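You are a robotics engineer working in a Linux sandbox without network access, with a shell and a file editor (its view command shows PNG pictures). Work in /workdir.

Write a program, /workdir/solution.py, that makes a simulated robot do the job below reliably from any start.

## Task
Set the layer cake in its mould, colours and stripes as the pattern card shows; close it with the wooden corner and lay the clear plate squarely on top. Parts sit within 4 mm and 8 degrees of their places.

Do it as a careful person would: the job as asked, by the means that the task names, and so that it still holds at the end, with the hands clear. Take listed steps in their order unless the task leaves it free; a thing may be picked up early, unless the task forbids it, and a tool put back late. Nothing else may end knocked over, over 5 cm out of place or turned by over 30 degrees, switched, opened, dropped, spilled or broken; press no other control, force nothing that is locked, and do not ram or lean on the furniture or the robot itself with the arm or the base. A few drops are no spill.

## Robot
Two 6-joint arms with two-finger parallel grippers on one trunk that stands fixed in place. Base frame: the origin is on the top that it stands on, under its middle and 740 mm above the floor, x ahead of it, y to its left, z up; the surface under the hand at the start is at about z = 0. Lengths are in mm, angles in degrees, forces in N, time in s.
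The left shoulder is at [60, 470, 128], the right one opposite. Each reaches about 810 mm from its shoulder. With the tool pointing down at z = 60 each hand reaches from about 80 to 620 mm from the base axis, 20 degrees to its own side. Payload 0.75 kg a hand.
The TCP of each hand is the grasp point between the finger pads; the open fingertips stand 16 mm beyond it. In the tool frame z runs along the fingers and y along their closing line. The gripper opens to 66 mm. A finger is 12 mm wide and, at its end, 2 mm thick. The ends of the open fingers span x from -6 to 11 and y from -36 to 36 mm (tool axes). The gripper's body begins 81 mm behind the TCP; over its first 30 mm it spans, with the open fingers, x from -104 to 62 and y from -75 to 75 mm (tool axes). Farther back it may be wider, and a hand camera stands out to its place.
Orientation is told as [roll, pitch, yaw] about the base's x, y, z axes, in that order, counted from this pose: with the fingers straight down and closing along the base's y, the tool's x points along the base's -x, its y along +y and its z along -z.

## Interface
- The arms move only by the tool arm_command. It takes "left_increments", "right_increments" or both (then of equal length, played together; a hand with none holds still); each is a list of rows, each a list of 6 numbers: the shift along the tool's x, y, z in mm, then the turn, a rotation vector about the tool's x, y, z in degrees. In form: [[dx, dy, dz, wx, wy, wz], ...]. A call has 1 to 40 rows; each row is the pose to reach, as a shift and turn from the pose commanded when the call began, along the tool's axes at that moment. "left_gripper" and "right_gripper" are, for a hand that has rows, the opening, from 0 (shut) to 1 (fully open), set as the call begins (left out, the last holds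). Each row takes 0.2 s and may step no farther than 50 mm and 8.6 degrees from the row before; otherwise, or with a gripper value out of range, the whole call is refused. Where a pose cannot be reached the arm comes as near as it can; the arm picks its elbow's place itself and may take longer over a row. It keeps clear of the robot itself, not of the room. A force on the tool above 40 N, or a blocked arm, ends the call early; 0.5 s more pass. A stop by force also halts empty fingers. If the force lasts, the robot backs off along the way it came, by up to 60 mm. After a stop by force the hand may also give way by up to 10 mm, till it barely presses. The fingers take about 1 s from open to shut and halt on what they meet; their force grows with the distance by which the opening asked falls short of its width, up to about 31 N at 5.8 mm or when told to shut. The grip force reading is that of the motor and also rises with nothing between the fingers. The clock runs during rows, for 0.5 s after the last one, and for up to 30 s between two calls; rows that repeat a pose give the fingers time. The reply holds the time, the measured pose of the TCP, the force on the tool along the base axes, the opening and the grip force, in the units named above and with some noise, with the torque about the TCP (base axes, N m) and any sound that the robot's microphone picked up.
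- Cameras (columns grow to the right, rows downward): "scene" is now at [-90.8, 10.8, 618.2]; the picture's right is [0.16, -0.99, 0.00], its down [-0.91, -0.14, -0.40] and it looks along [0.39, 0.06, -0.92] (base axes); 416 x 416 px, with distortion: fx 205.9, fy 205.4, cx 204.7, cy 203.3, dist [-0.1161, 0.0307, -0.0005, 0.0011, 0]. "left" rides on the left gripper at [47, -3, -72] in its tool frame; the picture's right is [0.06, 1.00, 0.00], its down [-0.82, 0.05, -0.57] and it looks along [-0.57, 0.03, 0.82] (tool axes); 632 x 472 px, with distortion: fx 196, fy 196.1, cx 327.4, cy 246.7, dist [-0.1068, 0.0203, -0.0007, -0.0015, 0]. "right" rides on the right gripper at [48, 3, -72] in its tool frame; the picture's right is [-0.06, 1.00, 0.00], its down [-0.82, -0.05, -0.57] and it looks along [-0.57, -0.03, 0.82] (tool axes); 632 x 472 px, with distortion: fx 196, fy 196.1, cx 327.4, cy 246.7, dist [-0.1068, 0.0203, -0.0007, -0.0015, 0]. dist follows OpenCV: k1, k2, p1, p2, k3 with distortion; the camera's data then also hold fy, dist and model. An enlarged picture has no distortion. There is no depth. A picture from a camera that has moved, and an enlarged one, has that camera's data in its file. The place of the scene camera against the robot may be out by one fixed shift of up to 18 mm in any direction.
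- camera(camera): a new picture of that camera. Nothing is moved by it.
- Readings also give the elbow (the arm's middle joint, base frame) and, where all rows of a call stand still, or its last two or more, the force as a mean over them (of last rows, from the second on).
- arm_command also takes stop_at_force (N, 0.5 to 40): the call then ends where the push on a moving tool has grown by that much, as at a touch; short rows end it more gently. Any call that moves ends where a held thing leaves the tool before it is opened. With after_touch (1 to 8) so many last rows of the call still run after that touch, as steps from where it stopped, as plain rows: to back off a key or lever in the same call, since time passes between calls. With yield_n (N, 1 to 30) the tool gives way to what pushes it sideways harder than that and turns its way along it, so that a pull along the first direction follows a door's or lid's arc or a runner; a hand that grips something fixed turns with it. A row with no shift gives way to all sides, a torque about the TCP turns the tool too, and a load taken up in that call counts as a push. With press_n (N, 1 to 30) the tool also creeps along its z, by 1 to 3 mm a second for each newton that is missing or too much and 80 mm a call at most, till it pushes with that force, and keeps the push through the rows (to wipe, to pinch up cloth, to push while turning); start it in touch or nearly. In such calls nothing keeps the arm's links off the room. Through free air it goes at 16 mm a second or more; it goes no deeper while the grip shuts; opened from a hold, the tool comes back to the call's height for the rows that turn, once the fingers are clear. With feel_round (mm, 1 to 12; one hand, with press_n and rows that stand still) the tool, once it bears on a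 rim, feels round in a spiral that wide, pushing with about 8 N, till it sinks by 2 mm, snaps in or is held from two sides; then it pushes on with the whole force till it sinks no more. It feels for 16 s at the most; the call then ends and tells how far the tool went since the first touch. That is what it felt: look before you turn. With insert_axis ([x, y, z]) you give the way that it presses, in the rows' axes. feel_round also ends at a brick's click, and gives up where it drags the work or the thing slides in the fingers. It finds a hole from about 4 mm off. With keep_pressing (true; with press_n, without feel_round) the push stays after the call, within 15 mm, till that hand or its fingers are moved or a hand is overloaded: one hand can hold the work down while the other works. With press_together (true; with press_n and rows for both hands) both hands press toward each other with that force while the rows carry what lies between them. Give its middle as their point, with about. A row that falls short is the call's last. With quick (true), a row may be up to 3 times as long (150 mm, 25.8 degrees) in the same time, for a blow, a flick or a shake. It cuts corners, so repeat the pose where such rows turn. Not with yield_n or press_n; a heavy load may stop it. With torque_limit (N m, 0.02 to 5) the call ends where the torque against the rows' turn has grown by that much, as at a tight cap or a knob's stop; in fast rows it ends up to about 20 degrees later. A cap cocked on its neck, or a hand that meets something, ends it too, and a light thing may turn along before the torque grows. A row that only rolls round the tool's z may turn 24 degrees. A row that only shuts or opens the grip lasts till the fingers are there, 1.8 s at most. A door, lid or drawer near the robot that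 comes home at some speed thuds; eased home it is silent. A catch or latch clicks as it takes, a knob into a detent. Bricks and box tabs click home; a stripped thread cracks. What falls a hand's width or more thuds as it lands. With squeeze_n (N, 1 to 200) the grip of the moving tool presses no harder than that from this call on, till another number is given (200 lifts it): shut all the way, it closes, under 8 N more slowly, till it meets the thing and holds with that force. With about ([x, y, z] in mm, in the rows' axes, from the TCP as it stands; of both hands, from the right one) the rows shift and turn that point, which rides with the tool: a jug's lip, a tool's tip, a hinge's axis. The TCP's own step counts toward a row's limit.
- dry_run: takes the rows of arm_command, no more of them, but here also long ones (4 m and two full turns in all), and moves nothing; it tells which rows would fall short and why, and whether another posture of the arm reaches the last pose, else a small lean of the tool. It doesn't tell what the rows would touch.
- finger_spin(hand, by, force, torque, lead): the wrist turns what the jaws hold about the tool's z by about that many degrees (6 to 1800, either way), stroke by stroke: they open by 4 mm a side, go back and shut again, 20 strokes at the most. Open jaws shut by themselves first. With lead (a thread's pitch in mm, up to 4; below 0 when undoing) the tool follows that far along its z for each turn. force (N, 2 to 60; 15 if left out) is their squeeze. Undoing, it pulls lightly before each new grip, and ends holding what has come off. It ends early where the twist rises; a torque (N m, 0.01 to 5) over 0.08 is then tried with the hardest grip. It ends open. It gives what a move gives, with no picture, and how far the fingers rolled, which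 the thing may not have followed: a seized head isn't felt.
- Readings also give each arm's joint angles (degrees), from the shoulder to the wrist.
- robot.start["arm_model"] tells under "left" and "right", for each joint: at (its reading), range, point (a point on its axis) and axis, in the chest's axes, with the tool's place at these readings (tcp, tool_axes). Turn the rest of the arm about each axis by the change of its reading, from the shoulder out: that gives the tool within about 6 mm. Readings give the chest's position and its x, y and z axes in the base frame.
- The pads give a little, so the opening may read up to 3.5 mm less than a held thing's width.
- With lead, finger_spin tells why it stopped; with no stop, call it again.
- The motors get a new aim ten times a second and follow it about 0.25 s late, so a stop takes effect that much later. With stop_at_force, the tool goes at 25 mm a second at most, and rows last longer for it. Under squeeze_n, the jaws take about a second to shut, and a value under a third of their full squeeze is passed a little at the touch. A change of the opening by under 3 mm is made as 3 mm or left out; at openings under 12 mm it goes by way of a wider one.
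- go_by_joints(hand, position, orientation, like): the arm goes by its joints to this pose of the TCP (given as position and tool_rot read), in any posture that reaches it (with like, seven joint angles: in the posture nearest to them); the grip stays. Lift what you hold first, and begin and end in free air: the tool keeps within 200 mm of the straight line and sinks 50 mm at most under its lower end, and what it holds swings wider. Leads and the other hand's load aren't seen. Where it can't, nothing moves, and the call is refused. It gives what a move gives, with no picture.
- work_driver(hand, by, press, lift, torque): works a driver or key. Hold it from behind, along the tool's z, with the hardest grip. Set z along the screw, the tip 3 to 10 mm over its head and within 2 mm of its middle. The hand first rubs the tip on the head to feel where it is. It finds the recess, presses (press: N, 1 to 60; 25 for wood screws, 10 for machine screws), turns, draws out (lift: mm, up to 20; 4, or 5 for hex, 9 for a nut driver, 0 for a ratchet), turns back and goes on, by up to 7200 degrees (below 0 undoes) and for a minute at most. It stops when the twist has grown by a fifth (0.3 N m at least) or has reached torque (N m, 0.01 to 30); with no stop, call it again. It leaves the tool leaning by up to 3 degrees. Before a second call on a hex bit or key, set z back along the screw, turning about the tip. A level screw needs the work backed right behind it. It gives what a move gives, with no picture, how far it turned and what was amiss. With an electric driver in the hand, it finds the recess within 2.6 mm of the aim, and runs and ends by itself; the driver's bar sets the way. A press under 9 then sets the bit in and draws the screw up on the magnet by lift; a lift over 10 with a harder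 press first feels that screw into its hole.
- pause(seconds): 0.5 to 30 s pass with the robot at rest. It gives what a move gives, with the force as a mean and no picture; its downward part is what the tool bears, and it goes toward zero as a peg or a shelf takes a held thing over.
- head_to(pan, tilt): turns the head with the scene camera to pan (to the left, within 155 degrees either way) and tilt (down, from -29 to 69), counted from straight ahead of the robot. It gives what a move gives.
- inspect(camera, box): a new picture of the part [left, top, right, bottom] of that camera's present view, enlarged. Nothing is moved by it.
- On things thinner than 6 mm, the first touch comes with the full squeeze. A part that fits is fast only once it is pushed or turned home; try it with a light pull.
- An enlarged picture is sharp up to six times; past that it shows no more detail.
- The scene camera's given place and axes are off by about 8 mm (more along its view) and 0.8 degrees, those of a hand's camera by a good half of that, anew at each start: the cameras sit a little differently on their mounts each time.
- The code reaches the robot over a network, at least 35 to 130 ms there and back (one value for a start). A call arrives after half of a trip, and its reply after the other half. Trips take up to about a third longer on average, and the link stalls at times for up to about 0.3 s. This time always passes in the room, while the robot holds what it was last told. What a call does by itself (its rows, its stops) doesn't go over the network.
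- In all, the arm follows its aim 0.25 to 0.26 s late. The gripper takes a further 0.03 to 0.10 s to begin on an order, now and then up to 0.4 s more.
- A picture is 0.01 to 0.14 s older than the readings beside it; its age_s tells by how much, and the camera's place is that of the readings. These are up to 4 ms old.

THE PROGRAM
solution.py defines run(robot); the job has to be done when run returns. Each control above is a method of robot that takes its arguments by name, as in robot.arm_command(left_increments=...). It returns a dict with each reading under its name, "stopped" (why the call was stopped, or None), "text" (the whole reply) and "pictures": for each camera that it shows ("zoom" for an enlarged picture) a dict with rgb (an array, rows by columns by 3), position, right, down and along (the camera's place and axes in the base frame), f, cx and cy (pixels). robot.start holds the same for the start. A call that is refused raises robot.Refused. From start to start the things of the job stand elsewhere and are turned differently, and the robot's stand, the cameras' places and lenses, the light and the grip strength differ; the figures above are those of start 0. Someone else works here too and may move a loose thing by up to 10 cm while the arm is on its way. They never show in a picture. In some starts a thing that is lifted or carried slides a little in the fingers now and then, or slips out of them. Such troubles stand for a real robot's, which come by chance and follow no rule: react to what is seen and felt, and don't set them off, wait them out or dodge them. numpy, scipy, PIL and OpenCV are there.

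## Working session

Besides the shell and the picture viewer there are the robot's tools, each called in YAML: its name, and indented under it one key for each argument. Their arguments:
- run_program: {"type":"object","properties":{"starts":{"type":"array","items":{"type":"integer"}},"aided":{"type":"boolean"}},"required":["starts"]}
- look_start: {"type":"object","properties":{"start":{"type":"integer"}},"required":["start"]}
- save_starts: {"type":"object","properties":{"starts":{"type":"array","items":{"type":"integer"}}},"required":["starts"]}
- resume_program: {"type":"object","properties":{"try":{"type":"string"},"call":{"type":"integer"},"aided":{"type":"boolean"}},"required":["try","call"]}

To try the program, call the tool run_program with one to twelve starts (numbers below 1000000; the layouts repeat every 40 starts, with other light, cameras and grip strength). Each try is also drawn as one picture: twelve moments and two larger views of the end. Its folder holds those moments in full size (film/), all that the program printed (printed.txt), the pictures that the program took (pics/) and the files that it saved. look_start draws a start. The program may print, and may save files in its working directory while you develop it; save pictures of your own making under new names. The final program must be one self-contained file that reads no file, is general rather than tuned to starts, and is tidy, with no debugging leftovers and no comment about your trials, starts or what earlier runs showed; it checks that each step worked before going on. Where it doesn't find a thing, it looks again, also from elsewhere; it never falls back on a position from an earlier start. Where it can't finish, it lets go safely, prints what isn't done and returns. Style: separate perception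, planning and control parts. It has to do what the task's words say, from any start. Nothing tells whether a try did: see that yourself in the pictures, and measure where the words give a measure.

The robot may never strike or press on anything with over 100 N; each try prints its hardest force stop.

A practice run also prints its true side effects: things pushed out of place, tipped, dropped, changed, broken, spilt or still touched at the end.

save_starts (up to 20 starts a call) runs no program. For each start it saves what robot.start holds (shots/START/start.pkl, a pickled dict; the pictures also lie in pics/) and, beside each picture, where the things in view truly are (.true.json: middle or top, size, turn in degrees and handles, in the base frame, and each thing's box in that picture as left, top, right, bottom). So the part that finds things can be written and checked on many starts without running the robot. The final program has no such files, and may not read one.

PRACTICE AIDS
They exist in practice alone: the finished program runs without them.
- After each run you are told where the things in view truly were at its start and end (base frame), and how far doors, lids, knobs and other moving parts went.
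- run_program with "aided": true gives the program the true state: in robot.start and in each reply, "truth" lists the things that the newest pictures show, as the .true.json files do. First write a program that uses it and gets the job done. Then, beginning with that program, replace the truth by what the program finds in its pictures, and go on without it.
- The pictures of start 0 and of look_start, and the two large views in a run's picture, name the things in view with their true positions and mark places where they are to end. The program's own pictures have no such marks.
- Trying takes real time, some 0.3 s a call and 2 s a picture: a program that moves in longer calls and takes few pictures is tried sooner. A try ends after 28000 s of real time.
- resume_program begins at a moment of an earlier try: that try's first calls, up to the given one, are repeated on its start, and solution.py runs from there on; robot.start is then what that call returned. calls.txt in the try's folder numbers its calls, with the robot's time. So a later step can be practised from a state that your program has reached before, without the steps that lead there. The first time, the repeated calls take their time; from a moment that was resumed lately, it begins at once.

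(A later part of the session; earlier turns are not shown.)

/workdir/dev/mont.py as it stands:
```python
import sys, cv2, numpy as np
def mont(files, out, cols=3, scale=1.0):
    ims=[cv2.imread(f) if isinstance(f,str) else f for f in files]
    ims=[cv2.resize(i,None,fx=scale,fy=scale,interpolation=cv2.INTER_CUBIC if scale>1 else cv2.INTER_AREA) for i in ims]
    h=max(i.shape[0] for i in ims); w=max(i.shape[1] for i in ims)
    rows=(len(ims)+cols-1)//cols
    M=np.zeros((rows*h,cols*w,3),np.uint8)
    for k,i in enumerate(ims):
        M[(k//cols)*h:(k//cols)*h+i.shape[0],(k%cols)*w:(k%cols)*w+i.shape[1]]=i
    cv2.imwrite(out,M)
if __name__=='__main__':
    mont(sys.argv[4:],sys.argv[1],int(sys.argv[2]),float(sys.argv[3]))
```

View /workdir/view/a.png

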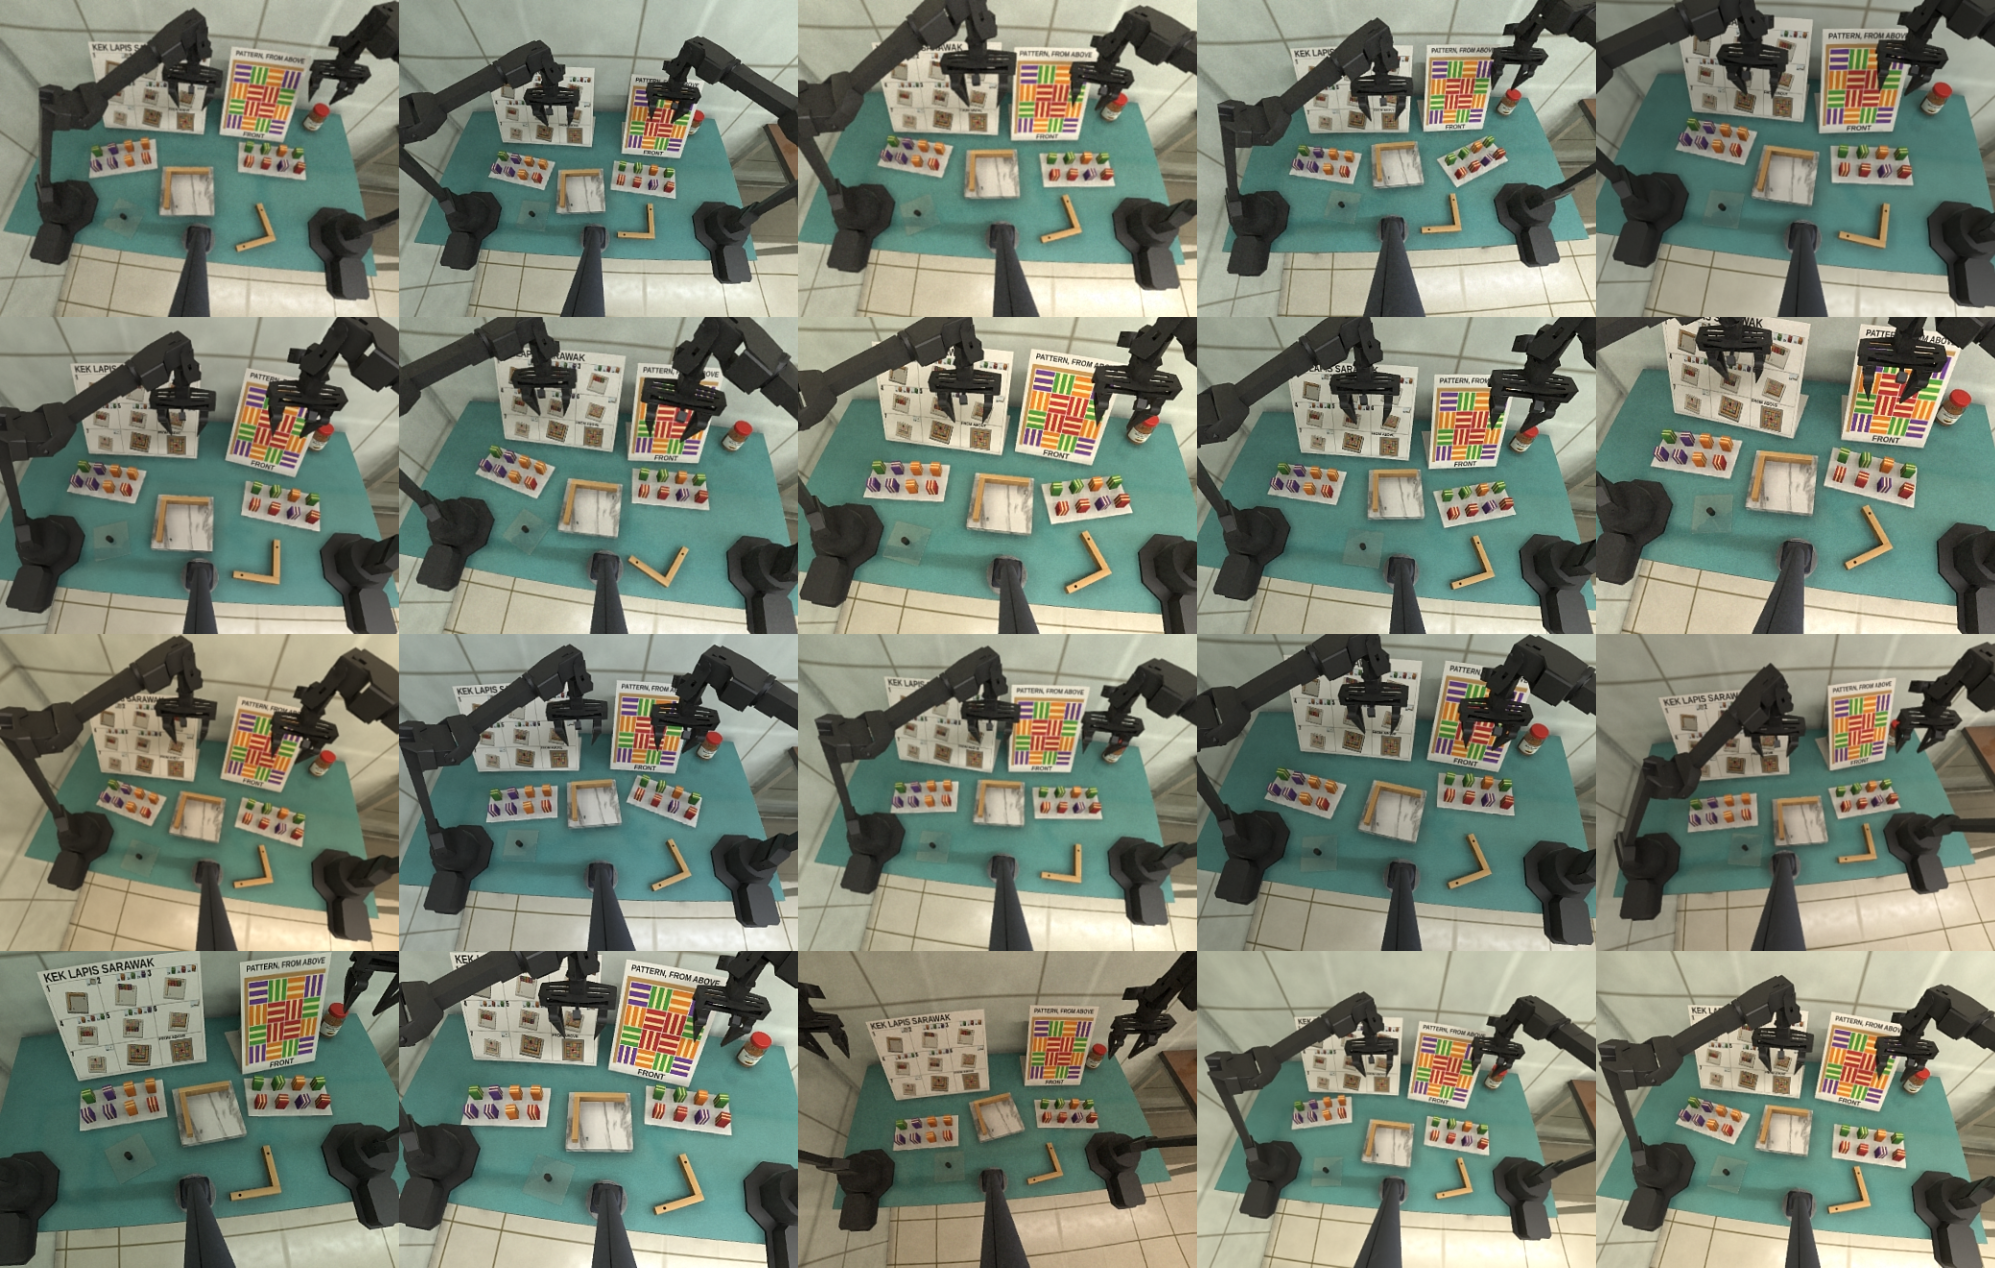

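View /workdir/view/b.png

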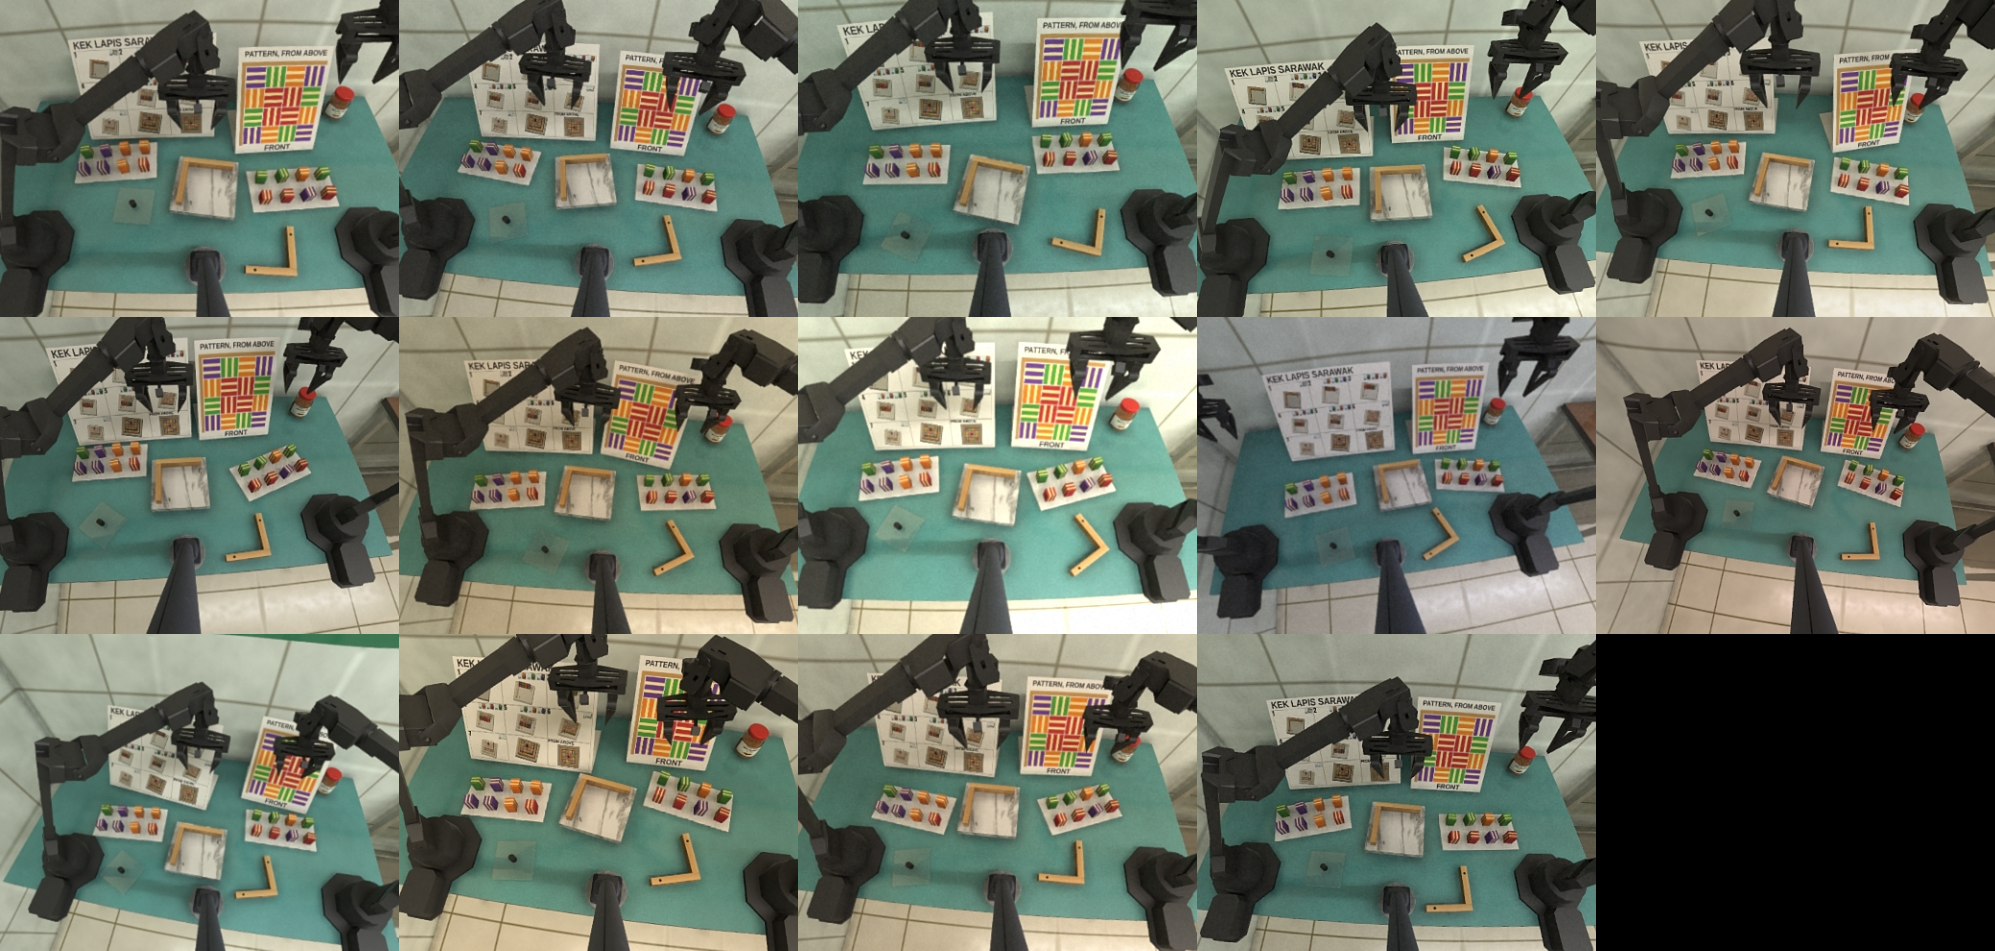

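```bash
cd /workdir; cat > solution.py <<'E'
import numpy as np
def run(robot):
    for box in ([65,98,200,198],[70,105,140,150],[125,100,195,145],[75,135,145,195],[130,130,200,190],[202,92,282,182],[172,185,238,245],[218,235,278,295],[102,245,162,305],[80,190,168,245],[232,172,312,228]):
        r=robot.inspect(camera='scene',box=box)
        z=r['pictures']['zoom']
        print({k:(v.shape if k=='rgb' else v) for k,v in z.items()})
        print(r['text'])
    print(r.keys()); print(r.get('truth'))
    print([a for a in dir(robot) if not a.startswith('_')])
E
```

```text
(no output)
```

run_program:
  starts: [1]
  aided: true

```text
start 1: the program ran to its end; ended at 1 s after 11 calls; force stops 0; side effects: none; picture: runs/004_start1/film.png
truly, at the start (base frame, mm): cake mould middle [255.0, -71.0, 26.0], turned -98.0 degrees; striped cake block middle [261.0, 266.0, 27.0], turned -6.0 degrees; striped cake block middle [287.0, -439.0, 27.0], turned -106.0 degrees; striped cake block middle [299.0, 129.0, 27.0], turned -104.0 degrees; striped cake block middle [274.0, 328.0, 27.0], turned -3.0 degrees; striped cake block middle [312.0, 191.0, 27.0], turned -99.0 degrees; striped cake block middle [272.0, -298.0, 27.0], turned -115.0 degrees; striped cake block middle [234.0, 143.0, 27.0], turned -8.0 degrees; striped cake block middle [333.0, -322.0, 27.0], turned -12.0 degrees; striped cake block middle [356.0, -263.0, 27.0], turned -118.0 degrees; striped cake block middle [226.0, -415.0, 27.0], turned -118.0 degrees; striped cake block middle [295.0, -239.0, 27.0], turned -25.0 degrees; striped cake block middle [310.0, -380.0, 27.0], turned -112.0 degrees; striped cake block middle [325.0, 252.0, 27.0], turned -94.0 degrees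; striped cake block middle [247.0, 204.0, 27.0], turned -94.0 degrees; striped cake block middle [338.0, 314.0, 27.0], turned -97.0 degrees
truly, at the end (base frame, mm): cake mould middle [255.0, -71.0, 26.0], turned -98.0 degrees; striped cake block middle [261.0, 266.0, 27.0], turned -6.0 degrees; striped cake block middle [287.0, -439.0, 27.0], turned -106.0 degrees; striped cake block middle [299.0, 129.0, 27.0], turned -104.0 degrees; striped cake block middle [274.0, 328.0, 27.0], turned -3.0 degrees; striped cake block middle [312.0, 191.0, 27.0], turned -99.0 degrees; striped cake block middle [272.0, -298.0, 27.0], turned -115.0 degrees; striped cake block middle [234.0, 143.0, 27.0], turned -8.0 degrees; striped cake block middle [333.0, -322.0, 27.0], turned -12.0 degrees; striped cake block middle [356.0, -263.0, 27.0], turned -118.0 degrees; striped cake block middle [226.0, -415.0, 27.0], turned -118.0 degrees; striped cake block middle [295.0, -239.0, 27.0], turned -25.0 degrees; striped cake block middle [310.0, -380.0, 27.0], turned -112.0 degrees; striped cake block middle [325.0, 252.0, 27.0], turned -94.0 degrees; striped cake block middle [247.0, 204.0, 27.0], turned -94.0 degrees; striped cake block middle [338.0, 314.0, 27.0], turned -97.0 degrees
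 'rgb': (416, 416, 3)}
4.97 times; it has an f, cx and cy of its own
dict_keys(['stopped', 'text', '4.97 times; it has an f, cx and cy of its own', 'truth', 'pictures'])
[{'name': 'cake mould', 'centre': [255.0, -71.0, 26.0], 'size': [180.0, 180.0, 52.0], 'yaw': -98.0, 'tilt': 0, 'foot_top_z': [0.0, 52.0]}, {'name': 'striped cake block', 'centre': [261.0, 266.0, 27.0], 'size': [27.0, 27.0, 40.0], 'yaw': -6.0, 'tilt': 0, 'foot_top_z': [7.0, 47.0]}, {'name': 'striped cake block', 'centre': [287.0, -439.0, 27.0], 'size': [27.0, 27.0, 40.0], 'yaw': -106.0, 'tilt': 0, 'foot_top_z': [7.0, 47.0]}, {'name': 'striped cake block', 'centre': [299.0, 129.0, 27.0], 'size': [27.0, 27.0, 40.0], 'yaw': -104.0, 'tilt': 0, 'foot_top_z': [7.0, 47.0]}, {'name': 'striped cake block', 'centre': [274.0, 328.0, 27.0], 'size': [27.0, 27.0, 40.0], 'yaw': -3.0, 'tilt': 0, 'foot_top_z': [7.0, 47.0]}, {'name': 'striped cake block', 'centre': [312.0, 191.0, 27.0], 'size': [27.0, 27.0, 40.0], 'yaw': -99.0, 'tilt': 0, 'foot_top_z': [7.0, 47.0]}, {'name': 'striped cake block', 'centre': [272.0, -298.0, 27.0], 'size': [27.0, 27.0, 40.0], 'yaw': -115.0, 'tilt': 0, 'foot_top_z': [7.0, 47.0]}, {'name': 'striped cake block', 'centre': [234.0, 143.0, 27.0], 'size': [27.0, 27.0, 40.0], 'yaw': -8.0, 'tilt': 0, 'foot_top_z': [7.0, 47.0]}, {'name': 'striped cake block', 'centre': [333.0, -322.0, 27.0], 'size': [27.0, 27.0, 40.0], 'yaw': -12.0, 'tilt': 0, 'foot_top_z': [7.0, 47.0]}, {'name': 'striped cake block', 'centre': [356.0, -263.0, 27.0], 'size': [27.0, 27.0, 40.0], 'yaw': -118.0, 'tilt': 0, 'foot_top_z': [7.0, 47.0]}, {'name': 'striped cake block', 'centre': [226.0, -415.0, 27.0], 'size': [27.0, 27.0, 40.0], 'yaw': -118.0, 'tilt': 0, 'foot_top_z': [7.0, 47.0]}, {'name': 'striped cake block', 'centre': [295.0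, -239.0, 27.0], 'size': [27.0, 27.0, 40.0], 'yaw': -25.0, 'tilt': 0, 'foot_top_z': [7.0, 47.0]}, {'name': 'striped cake block', 'centre': [310.0, -380.0, 27.0], 'size': [27.0, 27.0, 40.0], 'yaw': -112.0, 'tilt': 0, 'foot_top_z': [7.0, 47.0]}, {'name': 'striped cake block', 'centre': [325.0, 252.0, 27.0], 'size': [27.0, 27.0, 40.0], 'yaw': -94.0, 'tilt': 0, 'foot_top_z': [7.0, 47.0]}, {'name': 'striped cake block', 'centre': [247.0, 204.0, 27.0], 'size': [27.0, 27.0, 40.0], 'yaw': -94.0, 'tilt': 0, 'foot_top_z': [7.0, 47.0]}, {'name': 'striped cake block', 'centre': [338.0, 314.0, 27.0], 'size': [27.0, 27.0, 40.0], 'yaw': -97.0, 'tilt': 0, 'foot_top_z': [7.0, 47.0]}]
['Refused', 'start']
```

```bash
cd /workdir; ls runs/004_start1 runs/004_start1/pics; head -c 1500 runs/004_start1/printed.txt; cat runs/004_start1/calls.txt; python3 dev/mont.py view/a.png 3 1.5 runs/004_start1/pics/00[1-6]*zoom*.png;  python3 dev/mont.py view/b.png 3 1.5 runs/004_start1/pics/00[7-9]*zoom*.png runs/004_start1/pics/01*zoom*.png
```

```text
runs/004_start1:
calls.txt
film
film.png
pics
printed.txt
solution.py

runs/004_start1/pics:
000_left.json
000_left.png
000_right.json
000_right.png
000_scene.json
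000_scene.png
001_zoom.json
001_zoom.png
002_zoom.json
002_zoom.png
003_zoom.json
003_zoom.png
004_zoom.json
004_zoom.png
005_zoom.json
005_zoom.png
006_zoom.json
006_zoom.png
007_zoom.json
007_zoom.png
008_zoom.json
008_zoom.png
009_zoom.json
009_zoom.png
010_zoom.json
010_zoom.png
011_zoom.json
011_zoom.png
{'position': array([-77. , -10.5, 629.5]), 'right': array([-0.1261, -0.992 ,  0.    ]), 'down': array([-0.8432,  0.1072, -0.5268]), 'along': array([ 0.5226, -0.0665, -0.85  ]), 'f': 558.1, 'cx': 429.3, 'cy': 377.1, 'age_s': 0.116, 'rgb': (416, 416, 3)}
2.82 times; it has an f, cx and cy of its own
{'position': array([-77. , -10.5, 629.5]), 'right': array([-0.1262, -0.992 ,  0.    ]), 'down': array([-0.8432,  0.1073, -0.5268]), 'along': array([ 0.5226, -0.0665, -0.85  ]), 'f': 1031.7, 'cx': 760.2, 'cy': 627.3, 'age_s': 0.14, 'rgb': (416, 416, 3)}
5.21 times; it has an f, cx and cy of its own
{'position': array([-77. , -10.5, 629.5]), 'right': array([-0.1262, -0.992 ,  0.    ]), 'down': array([-0.8432,  0.1073, -0.5268]), 'along': array([ 0.5226, -0.0665, -0.85  ]), 'f': 1113.4, 'cx': 471.3, 'cy': 679.3, 'age_s': 0.13, 'rgb': (416, 416, 3)}
5.62 times; it has an f, cx and cy of its own
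{'position': array([-77. , -10.5, 629.5]), 'right': array([-0.1262, -0.992 ,  0.    ]), 'down': array([-0.8432,  0.1073, -0.5268]), 'along': array([ 0.5226, -0.0665, -0.85  ]), 'f': 1057.5, 'cx': 738.5, 'cy': 424.6, 'age_s': 0.12, 'rgb': (416, 416, 3)}
5.34 times; it has an f, cx and cy of its own
{'position': array([-77. , -10.5, 629.5]), 'right': array([-0.1262, -0.992 ,  0.    ]), 'down': array([-0.8432,  0.1073, -0.5268]), 'along': array([ 0.5226, -0.0665, -0.85  ]), 'f': 1136.2, 'cx': 443.1, 'cy': 463.7, 'age_s': 0.11, 'rgb': (416, 416, 3)}
5.74 times; it has an f, cx and cy of its own
{'pos1 0.1 s inspect
2 0.2 s inspect
3 0.2 s inspect
4 0.3 s inspect
5 0.4 s inspect
6 0.5 s inspect
7 0.6 s inspect
8 0.8 s inspect
9 0.8 s inspect
10 0.9 s inspect
11 1.0 s inspect
```

```bash
cd /workdir; python3 dev/mont.py view/a.png 3 1.5 runs/004_start1/pics/00[1-6]_zoom.png;  python3 dev/mont.py view/b.png 3 1.5 runs/004_start1/pics/00[7-9]_zoom.png runs/004_start1/pics/01*zoom.png
```

```text
(no output)
```

View /workdir/view/a.png

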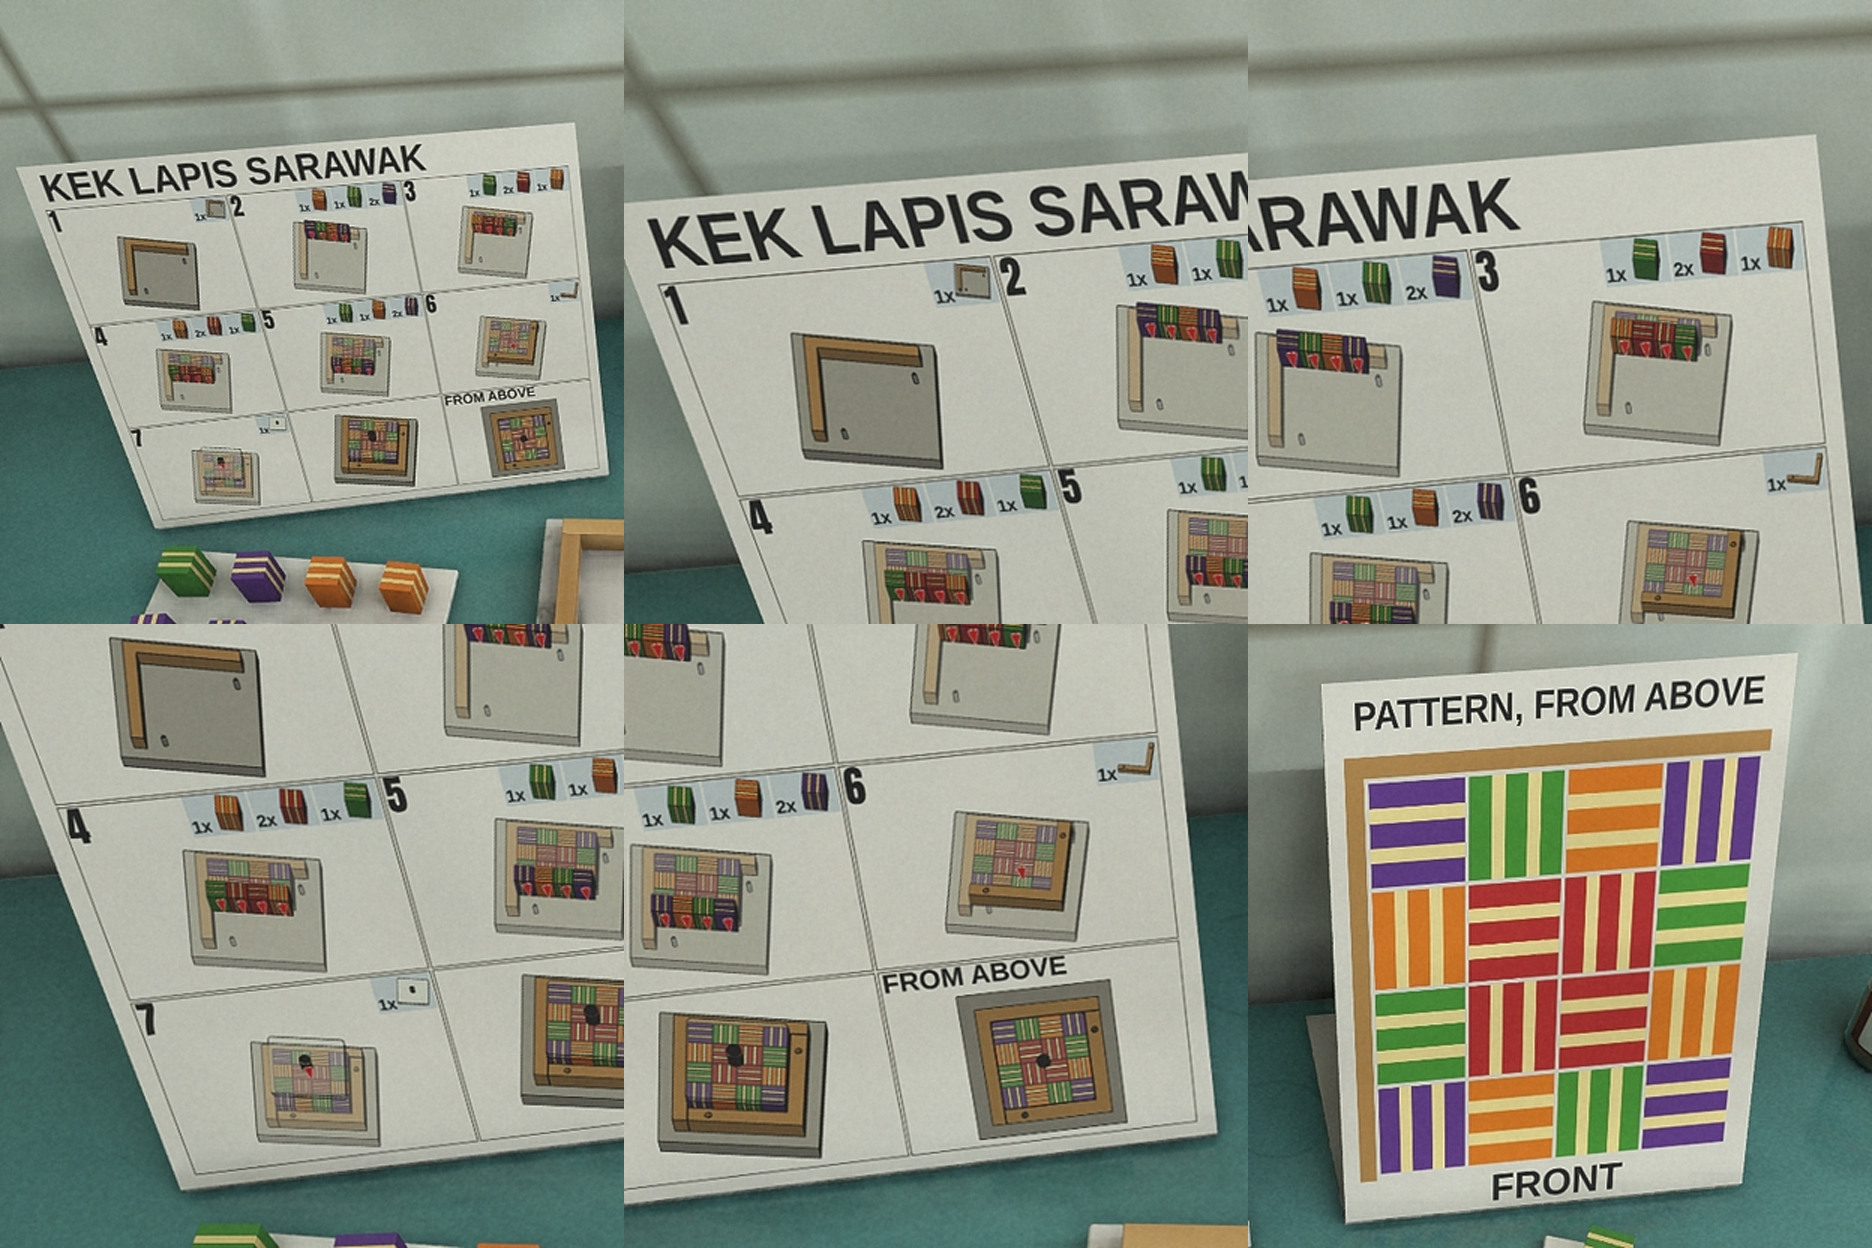

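View /workdir/view/b.png

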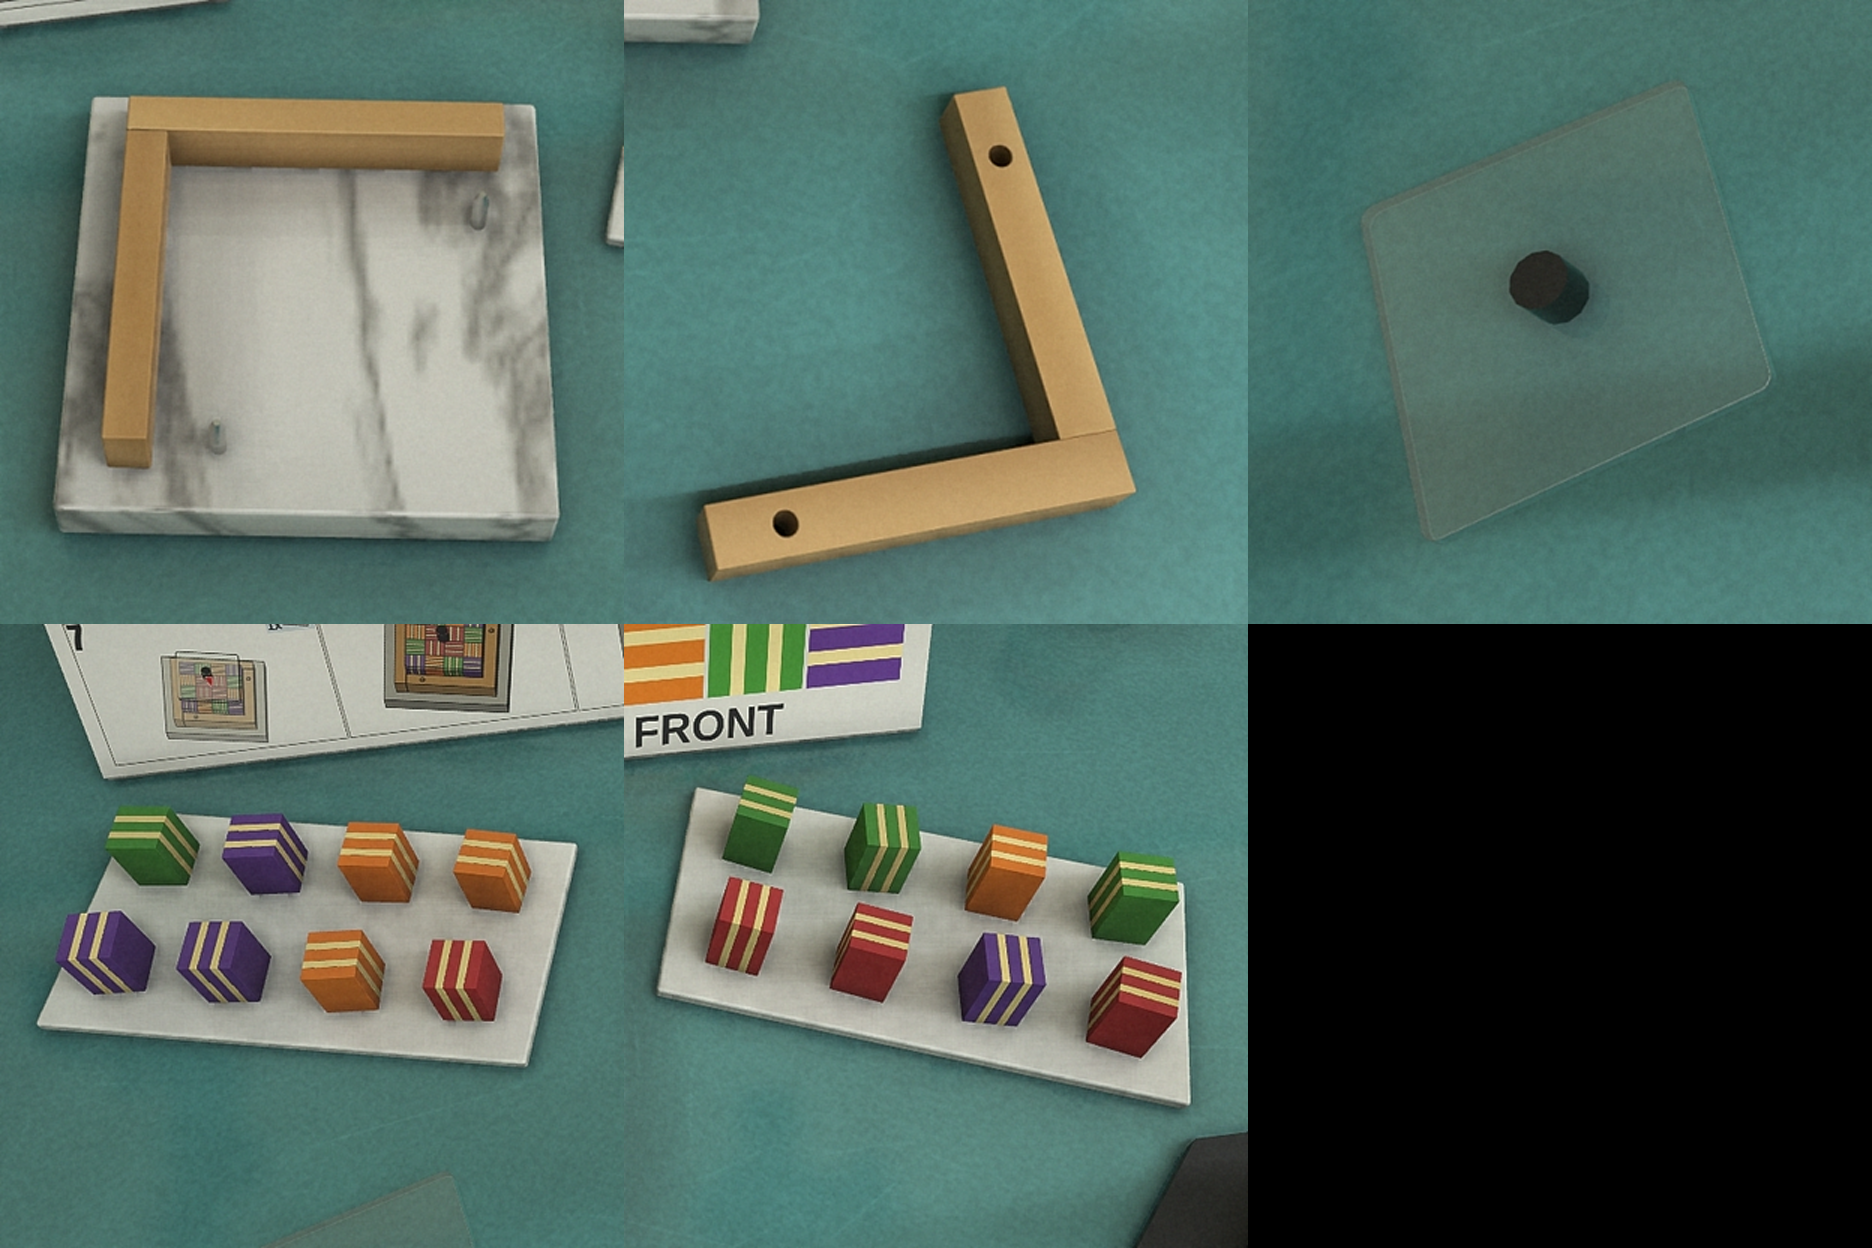

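```bash
cd /workdir; cat > dev/base0.py <<'E'
import numpy as np, time, pickle
from scipy.spatial.transform import Rotation as Rot
R0=np.diag([-1.,1,-1])
def rpy(r,p,y): return Rot.from_euler('xyz',[r,p,y],degrees=True).as_matrix()@R0
LOG=[]
class Arm:
    def __init__(s,robot,side):
        s.robot=robot; s.side=side; s.r=robot.start
        s.p=np.array(robot.start[side+'_position'],float); s.R=rpy(0,0,0)
    def go(s,p,R=None,grip=None,step=35,rstep=8,hold=1,**kw):
        p=np.array(p,float); R=s.R if R is None else R
        d=s.R.T@(p-s.p); w=Rot.from_matrix(s.R.T@R).as_rotvec(degrees=True)
        n=int(max(1,np.ceil(np.linalg.norm(d)/step),np.ceil(np.linalg.norm(w)/rstep)))
        rows=[[float(v) for v in np.r_[d,w]*(k+1)/n] for k in range(n)]
        rows+= [rows[-1]]*hold
        a={s.side+'_increments':rows}
        if grip is not None: a[s.side+'_gripper']=grip
        t=time.time()
        r=s.robot.arm_command(**a,**kw)
        s.p,s.R,s.r=p,R,r
        LOG.append(dict(side=s.side,p=p,R=R,r={k:v for k,v in r.items() if k not in('pictures',)},real=time.time()-t))
        print(len(LOG),s.side,'cmd',p.round(1),'err',(np.array(r[s.side+'_position'])-p).round(1),'rot',r[s.side+'_tool_rot'],'F',r[s.side+'_force'],'gap',r[s.side+'_finger_gap'],r[s.side+'_grasp_force'],r['stopped'],list(r.get('pictures',{})),round(time.time()-t,1))
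        return r
def project(pic,P):
    d=np.atleast_2d(P)-pic['position']
    x=d@pic['right']/(d@pic['along']); y=d@pic['down']/(d@pic['along'])
    if 'dist' in pic:
        k1,k2,p1,p2,k3=pic['dist']; r2=x*x+y*y; f=1+k1*r2+k2*r2*r2
        x,y=x*f+2*p1*x*y+p2*(r2+2*x*x),y*f+p1*(r2+2*y*y)+2*p2*x*y
    return np.c_[pic['f']*x+pic['cx'],pic.get('fy',pic['f'])*y+pic['cy']]
def zoom(robot,cam,pic,P,half):
    u,v=project(pic,P)[0]; h,w=pic['rgb'].shape[:2]; hv=half*h/w
    t=time.time()
    r=robot.inspect(camera=cam,box=[int(max(0,u-half)),int(max(0,v-hv)),int(min(w,u+half)),int(min(h,v+hv))])
    print('zoom',r['text'],round(time.time()-t,1))
    return r
E
cat > dev/e1.py <<'E'
def run(robot):
    L=Arm(robot,'left'); R=Arm(robot,'right')
    r=L.go([200,300,200]); print(r['text'])
    M=np.array([207,11,30.])
    for p,rot in (([170,0,170],(0,0,0)),([190,-30,130],(0,0,0)),([200,-40,150],(0,0,90)),([140,-50,120],(0,0,45)),([140,11,80],(0,-25,0))):
        r=R.go(p,rpy(*rot))
        pic=r['pictures']['right'] if 'right' in r.get('pictures',{}) else robot.camera(camera='right')['pictures']['right']
        zoom(robot,'right',pic,M,170)
    R.go([140,-100,170],rpy(0,0,0))
    for g in (1,0.41,0):
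        r=R.go([140,-100,170],grip=g,hold=5)
        robot.inspect(camera='right',box=[220,130,430,290])
    r=R.go([60,-190,150],grip=1)
    robot.inspect(camera='right',box=[120,0,520,300])
    r=L.go([80,230,120])
    robot.inspect(camera='left',box=[160,0,480,240])
    pickle.dump(LOG,open('log.pkl','wb'))
E
cat dev/base0.py dev/e1.py > solution.py
```

```text
(no output)
```

run_program:
  starts: [2]

```text
start 2: the program ran to its end; ended at 28 s after 27 calls; force stops 0; side effects: none; picture: runs/005_start2/film.png
truly, at the start (base frame, mm): cake mould middle [207.0, 11.0, 26.0], turned -89.0 degrees; striped cake block middle [212.0, 295.0, 27.0], turned 20.0 degrees; striped cake block middle [310.0, -372.0, 27.0], turned -97.0 degrees; striped cake block middle [306.0, 189.0, 27.0], turned -78.0 degrees; striped cake block middle [197.0, 356.0, 27.0], turned 23.0 degrees; striped cake block middle [291.0, 250.0, 27.0], turned -73.0 degrees; striped cake block middle [272.0, -235.0, 27.0], turned -106.0 degrees; striped cake block middle [242.0, 173.0, 27.0], turned 18.0 degrees; striped cake block middle [336.0, -249.0, 27.0], turned -3.0 degrees; striped cake block middle [349.0, -187.0, 27.0], turned -108.0 degrees; striped cake block middle [246.0, -359.0, 27.0], turned -108.0 degrees; striped cake block middle [285.0, -174.0, 27.0], turned -15.0 degrees; striped cake block middle [323.0, -311.0, 27.0], turned -103.0 degrees; striped cake block middle [276.0, 311.0, 27.0], turned -68.0 degrees; striped cake block middle [227.0, 234.0, 27.0], turned -68.0 degrees; striped cake block middle [261.0, 372.0, 27.0], turned -71.0 degrees
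truly, at the end (base frame, mm): cake mould middle [207.0, 11.0, 26.0], turned -89.0 degrees; striped cake block middle [212.0, 295.0, 27.0], turned 20.0 degrees; striped cake block middle [310.0, -372.0, 27.0], turned -97.0 degrees; striped cake block middle [306.0, 189.0, 27.0], turned -78.0 degrees; striped cake block middle [197.0, 356.0, 27.0], turned 23.0 degrees; striped cake block middle [291.0, 250.0, 27.0], turned -73.0 degrees; striped cake block middle [272.0, -235.0, 27.0], turned -106.0 degrees; striped cake block middle [242.0, 173.0, 27.0], turned 18.0 degrees; striped cake block middle [336.0, -249.0, 27.0], turned -3.0 degrees; striped cake block middle [349.0, -187.0, 27.0], turned -108.0 degrees; striped cake block middle [246.0, -359.0, 27.0], turned -108.0 degrees; striped cake block middle [285.0, -174.0, 27.0], turned -15.0 degrees; striped cake block middle [323.0, -311.0, 27.0], turned -103.0 degrees; striped cake block middle [276.0, 311.0, 27.0], turned -68.0 degrees; striped cake block middle [227.0, 234.0, 27.0], turned -68.0 degrees; striped cake block middle [261.0, 372.0, 27.0], turned -71.0 degrees
1 left cmd [200. 300. 200.] err [2.4 0.4 4.3] rot [0.3, 0.3, -0.4] F [3.8, -4.2, 2.0] gap 66.1 0.1 None [] 1.9
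clock: 2.6
left_position: [202.4, 300.4, 204.3]
left_tool_rot: [0.3, 0.3, -0.4]
left_force: [3.8, -4.2, 2.0]
left_wrist_torque: [-0.22, -0.15, 0.0]
left_finger_gap: 66.1
left_grasp_force: 0.1
left_joint angles: [49.9, -25.7, 0.0, 119.5, 0.1, 86.6, 49.5]
left_elbow: [10.9, 527.9, 424.0]
right_position: [308.4, -283.1, 330.8]
right_tool_rot: [-0.5, 0.5, 0.1]
right_force: [0.1, -0.4, -0.6]
right_wrist_torque: [-0.01, -0.08, 0.02]
right_finger_gap: 66.1
right_grasp_force: 0.1
right_joint angles: [37.0, -5.6, 0.0, 76.5, -0.1, 109.9, 36.9]
right_elbow: [84.1, -452.1, 432.1]
left joints allow a turn about the tool's z of: [220.0, -120.0]
chest position: [0.1, -0.1, 128.0]
chest axes: [[1.0, 0.0, 0.0], [0.0, 1.0, 0.0], [0.0, 0.0, 1.0]]
head pan, tilt: [1.3, 61.3]
2 right cmd [170.   0. 170.] err [-1.1 -4.3 -2.9] rot [-1.3, 0.3, 0.2] F [-3.3, -11.4, -2.0] gap 66.1 0.1 None [] 2.3
zoom 1.61 times; it has an f, cx and cy of its own 0.6
3 right cmd [190. -30. 130.] err [ -0.7  -0.8 -12.8] rot [-2.0, 0.5, -0.1] F [3.4, 13.5, 0.6] gap 66.1 0.1 None [] 0.9
zoom 1.60 times; it has an f, cx and cy of its own 0.5
4 right cmd [200. -40. 150.] err [ -2.3  -1.7 -13.2] rot [0.4, 2.2, 90.0] F [1.7, 3.7, -4.8] gap 66.1 0.0 None [] 2.4
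zoom 1.64 times; it has an f, cx and cy of its own 0.5
5 right cmd [140. -50. 120.] err [ 0.7 -1.9 -9.3] rot [-1.1, 1.4, 45.2] F [2.3, 11.8, 0.7] gap 66.1 0.0 None [] 1.6
zoom 1.62 times; it has an f, cx and cy of its own 0.5
6 right cmd [140.  11.  80.] err [-0.6 -5.3 -1.8] rot [-0.8, -24.8, 0.7] F [0.3, -10.6, -0.8] gap 66.1 0.0 None [] 1.7
zoom 1.64 times; it has an f, cx and cy of its own 0.5
7 right cmd [ 140. -100.  170.] err [-1.   1.4 -4. ] rot [-1.3, -0.2, 0.1] F [2.8, 10.5, 0.2] gap 66.1 0.1 None [] 1.3
8 right cmd [ 140. -100.  170.] err [-1.1  1.1 -4. ] rot [-1.3, -0.2, 0.1] F [0.7, 9.2, 0.5] gap 66.1 0.0 None [] 1.4
9 right cmd [ 140. -100.  170.] err [-1.5  0.8 -3.9] rot [-1.3, 0.0, 0.1] F [2.0, 9.6, 1.1] gap 27.0 0.2 None [] 1.6
10 right cmd [ 140. -100.  170.] err [-2.2 -0.3 -4.5] rot [-1.4, 0.2, 0.1] F [2.2, 9.8, 1.8] gap 0.0 25.7 None [] 1.4
11 right cmd [  60. -190.  150.] err [-1.2  0.4 -1.4] rot [-1.2, -0.3, 0.2] F [-0.4, 6.6, 0.5] gap 66.1 0.1 None [] 1.2
12 left cmd [ 80. 230. 120.] err [2.  1.3 7.9] rot [0.2, 0.1, -0.3] F [0.7, 0.4, 3.8] gap 66.1 0.1 None [] 1.3
```

```bash
cd /workdir; d=$(ls -d runs/* | tail -1); ls $d $d/pics | grep -v json | tr '\n' ' '; cat $d/printed.txt
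```

```text
runs/005_start2: calls.txt film film.png log.pkl pics printed.txt solution.py  runs/005_start2/pics: 000_left.png 000_right.png 000_scene.png 004_right.png 005_zoom.png 007_right.png 008_zoom.png 010_right.png 011_zoom.png 014_right.png 015_zoom.png 017_right.png 018_zoom.png 022_zoom.png 024_zoom.png 027_zoom.png 029_zoom.png 031_zoom.png 1 left cmd [200. 300. 200.] err [2.4 0.4 4.3] rot [0.3, 0.3, -0.4] F [3.8, -4.2, 2.0] gap 66.1 0.1 None [] 1.9
clock: 2.6
left_position: [202.4, 300.4, 204.3]
left_tool_rot: [0.3, 0.3, -0.4]
left_force: [3.8, -4.2, 2.0]
left_wrist_torque: [-0.22, -0.15, 0.0]
left_finger_gap: 66.1
left_grasp_force: 0.1
left_joint angles: [49.9, -25.7, 0.0, 119.5, 0.1, 86.6, 49.5]
left_elbow: [10.9, 527.9, 424.0]
right_position: [308.4, -283.1, 330.8]
right_tool_rot: [-0.5, 0.5, 0.1]
right_force: [0.1, -0.4, -0.6]
right_wrist_torque: [-0.01, -0.08, 0.02]
right_finger_gap: 66.1
right_grasp_force: 0.1
right_joint angles: [37.0, -5.6, 0.0, 76.5, -0.1, 109.9, 36.9]
right_elbow: [84.1, -452.1, 432.1]
left joints allow a turn about the tool's z of: [220.0, -120.0]
chest position: [0.1, -0.1, 128.0]
chest axes: [[1.0, 0.0, 0.0], [0.0, 1.0, 0.0], [0.0, 0.0, 1.0]]
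head pan, tilt: [1.3, 61.3]
2 right cmd [170.   0. 170.] err [-1.1 -4.3 -2.9] rot [-1.3, 0.3, 0.2] F [-3.3, -11.4, -2.0] gap 66.1 0.1 None [] 2.3
zoom 1.61 times; it has an f, cx and cy of its own 0.6
3 right cmd [190. -30. 130.] err [ -0.7  -0.8 -12.8] rot [-2.0, 0.5, -0.1] F [3.4, 13.5, 0.6] gap 66.1 0.1 None [] 0.9
zoom 1.60 times; it has an f, cx and cy of its own 0.5
4 right cmd [200. -40. 150.] err [ -2.3  -1.7 -13.2] rot [0.4, 2.2, 90.0] F [1.7, 3.7, -4.8] gap 66.1 0.0 None [] 2.4
zoom 1.64 times; it has an f, cx and cy of its own 0.5
5 right cmd [140. -50. 120.] err [ 0.7 -1.9 -9.3] rot [-1.1, 1.4, 45.2] F [2.3, 11.8, 0.7] gap 66.1 0.0 None [] 1.6
zoom 1.62 times; it has an f, cx and cy of its own 0.5
6 right cmd [140.  11.  80.] err [-0.6 -5.3 -1.8] rot [-0.8, -24.8, 0.7] F [0.3, -10.6, -0.8] gap 66.1 0.0 None [] 1.7
zoom 1.64 times; it has an f, cx and cy of its own 0.5
7 right cmd [ 140. -100.  170.] err [-1.   1.4 -4. ] rot [-1.3, -0.2, 0.1] F [2.8, 10.5, 0.2] gap 66.1 0.1 None [] 1.3
8 right cmd [ 140. -100.  170.] err [-1.1  1.1 -4. ] rot [-1.3, -0.2, 0.1] F [0.7, 9.2, 0.5] gap 66.1 0.0 None [] 1.4
9 right cmd [ 140. -100.  170.] err [-1.5  0.8 -3.9] rot [-1.3, 0.0, 0.1] F [2.0, 9.6, 1.1] gap 27.0 0.2 None [] 1.6
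10 right cmd [ 140. -100.  170.] err [-2.2 -0.3 -4.5] rot [-1.4, 0.2, 0.1] F [2.2, 9.8, 1.8] gap 0.0 25.7 None [] 1.4
11 right cmd [  60. -190.  150.] err [-1.2  0.4 -1.4] rot [-1.2, -0.3, 0.2] F [-0.4, 6.6, 0.5] gap 66.1 0.1 None [] 1.2
12 left cmd [ 80. 230. 120.] err [2.  1.3 7.9] rot [0.2, 0.1, -0.3] F [0.7, 0.4, 3.8] gap 66.1 0.1 None [] 1.3
```

```bash
cd /workdir; d=runs/005_start2/pics; python3 dev/mont.py view/a.png 3 1.0 $d/004_right.png $d/0{05,08,11,15,18,22,24,27}_zoom.png;  python3 dev/mont.py view/b.png 2 1.0 $d/0{29,31}_zoom.png
```

```text
(no output)
```

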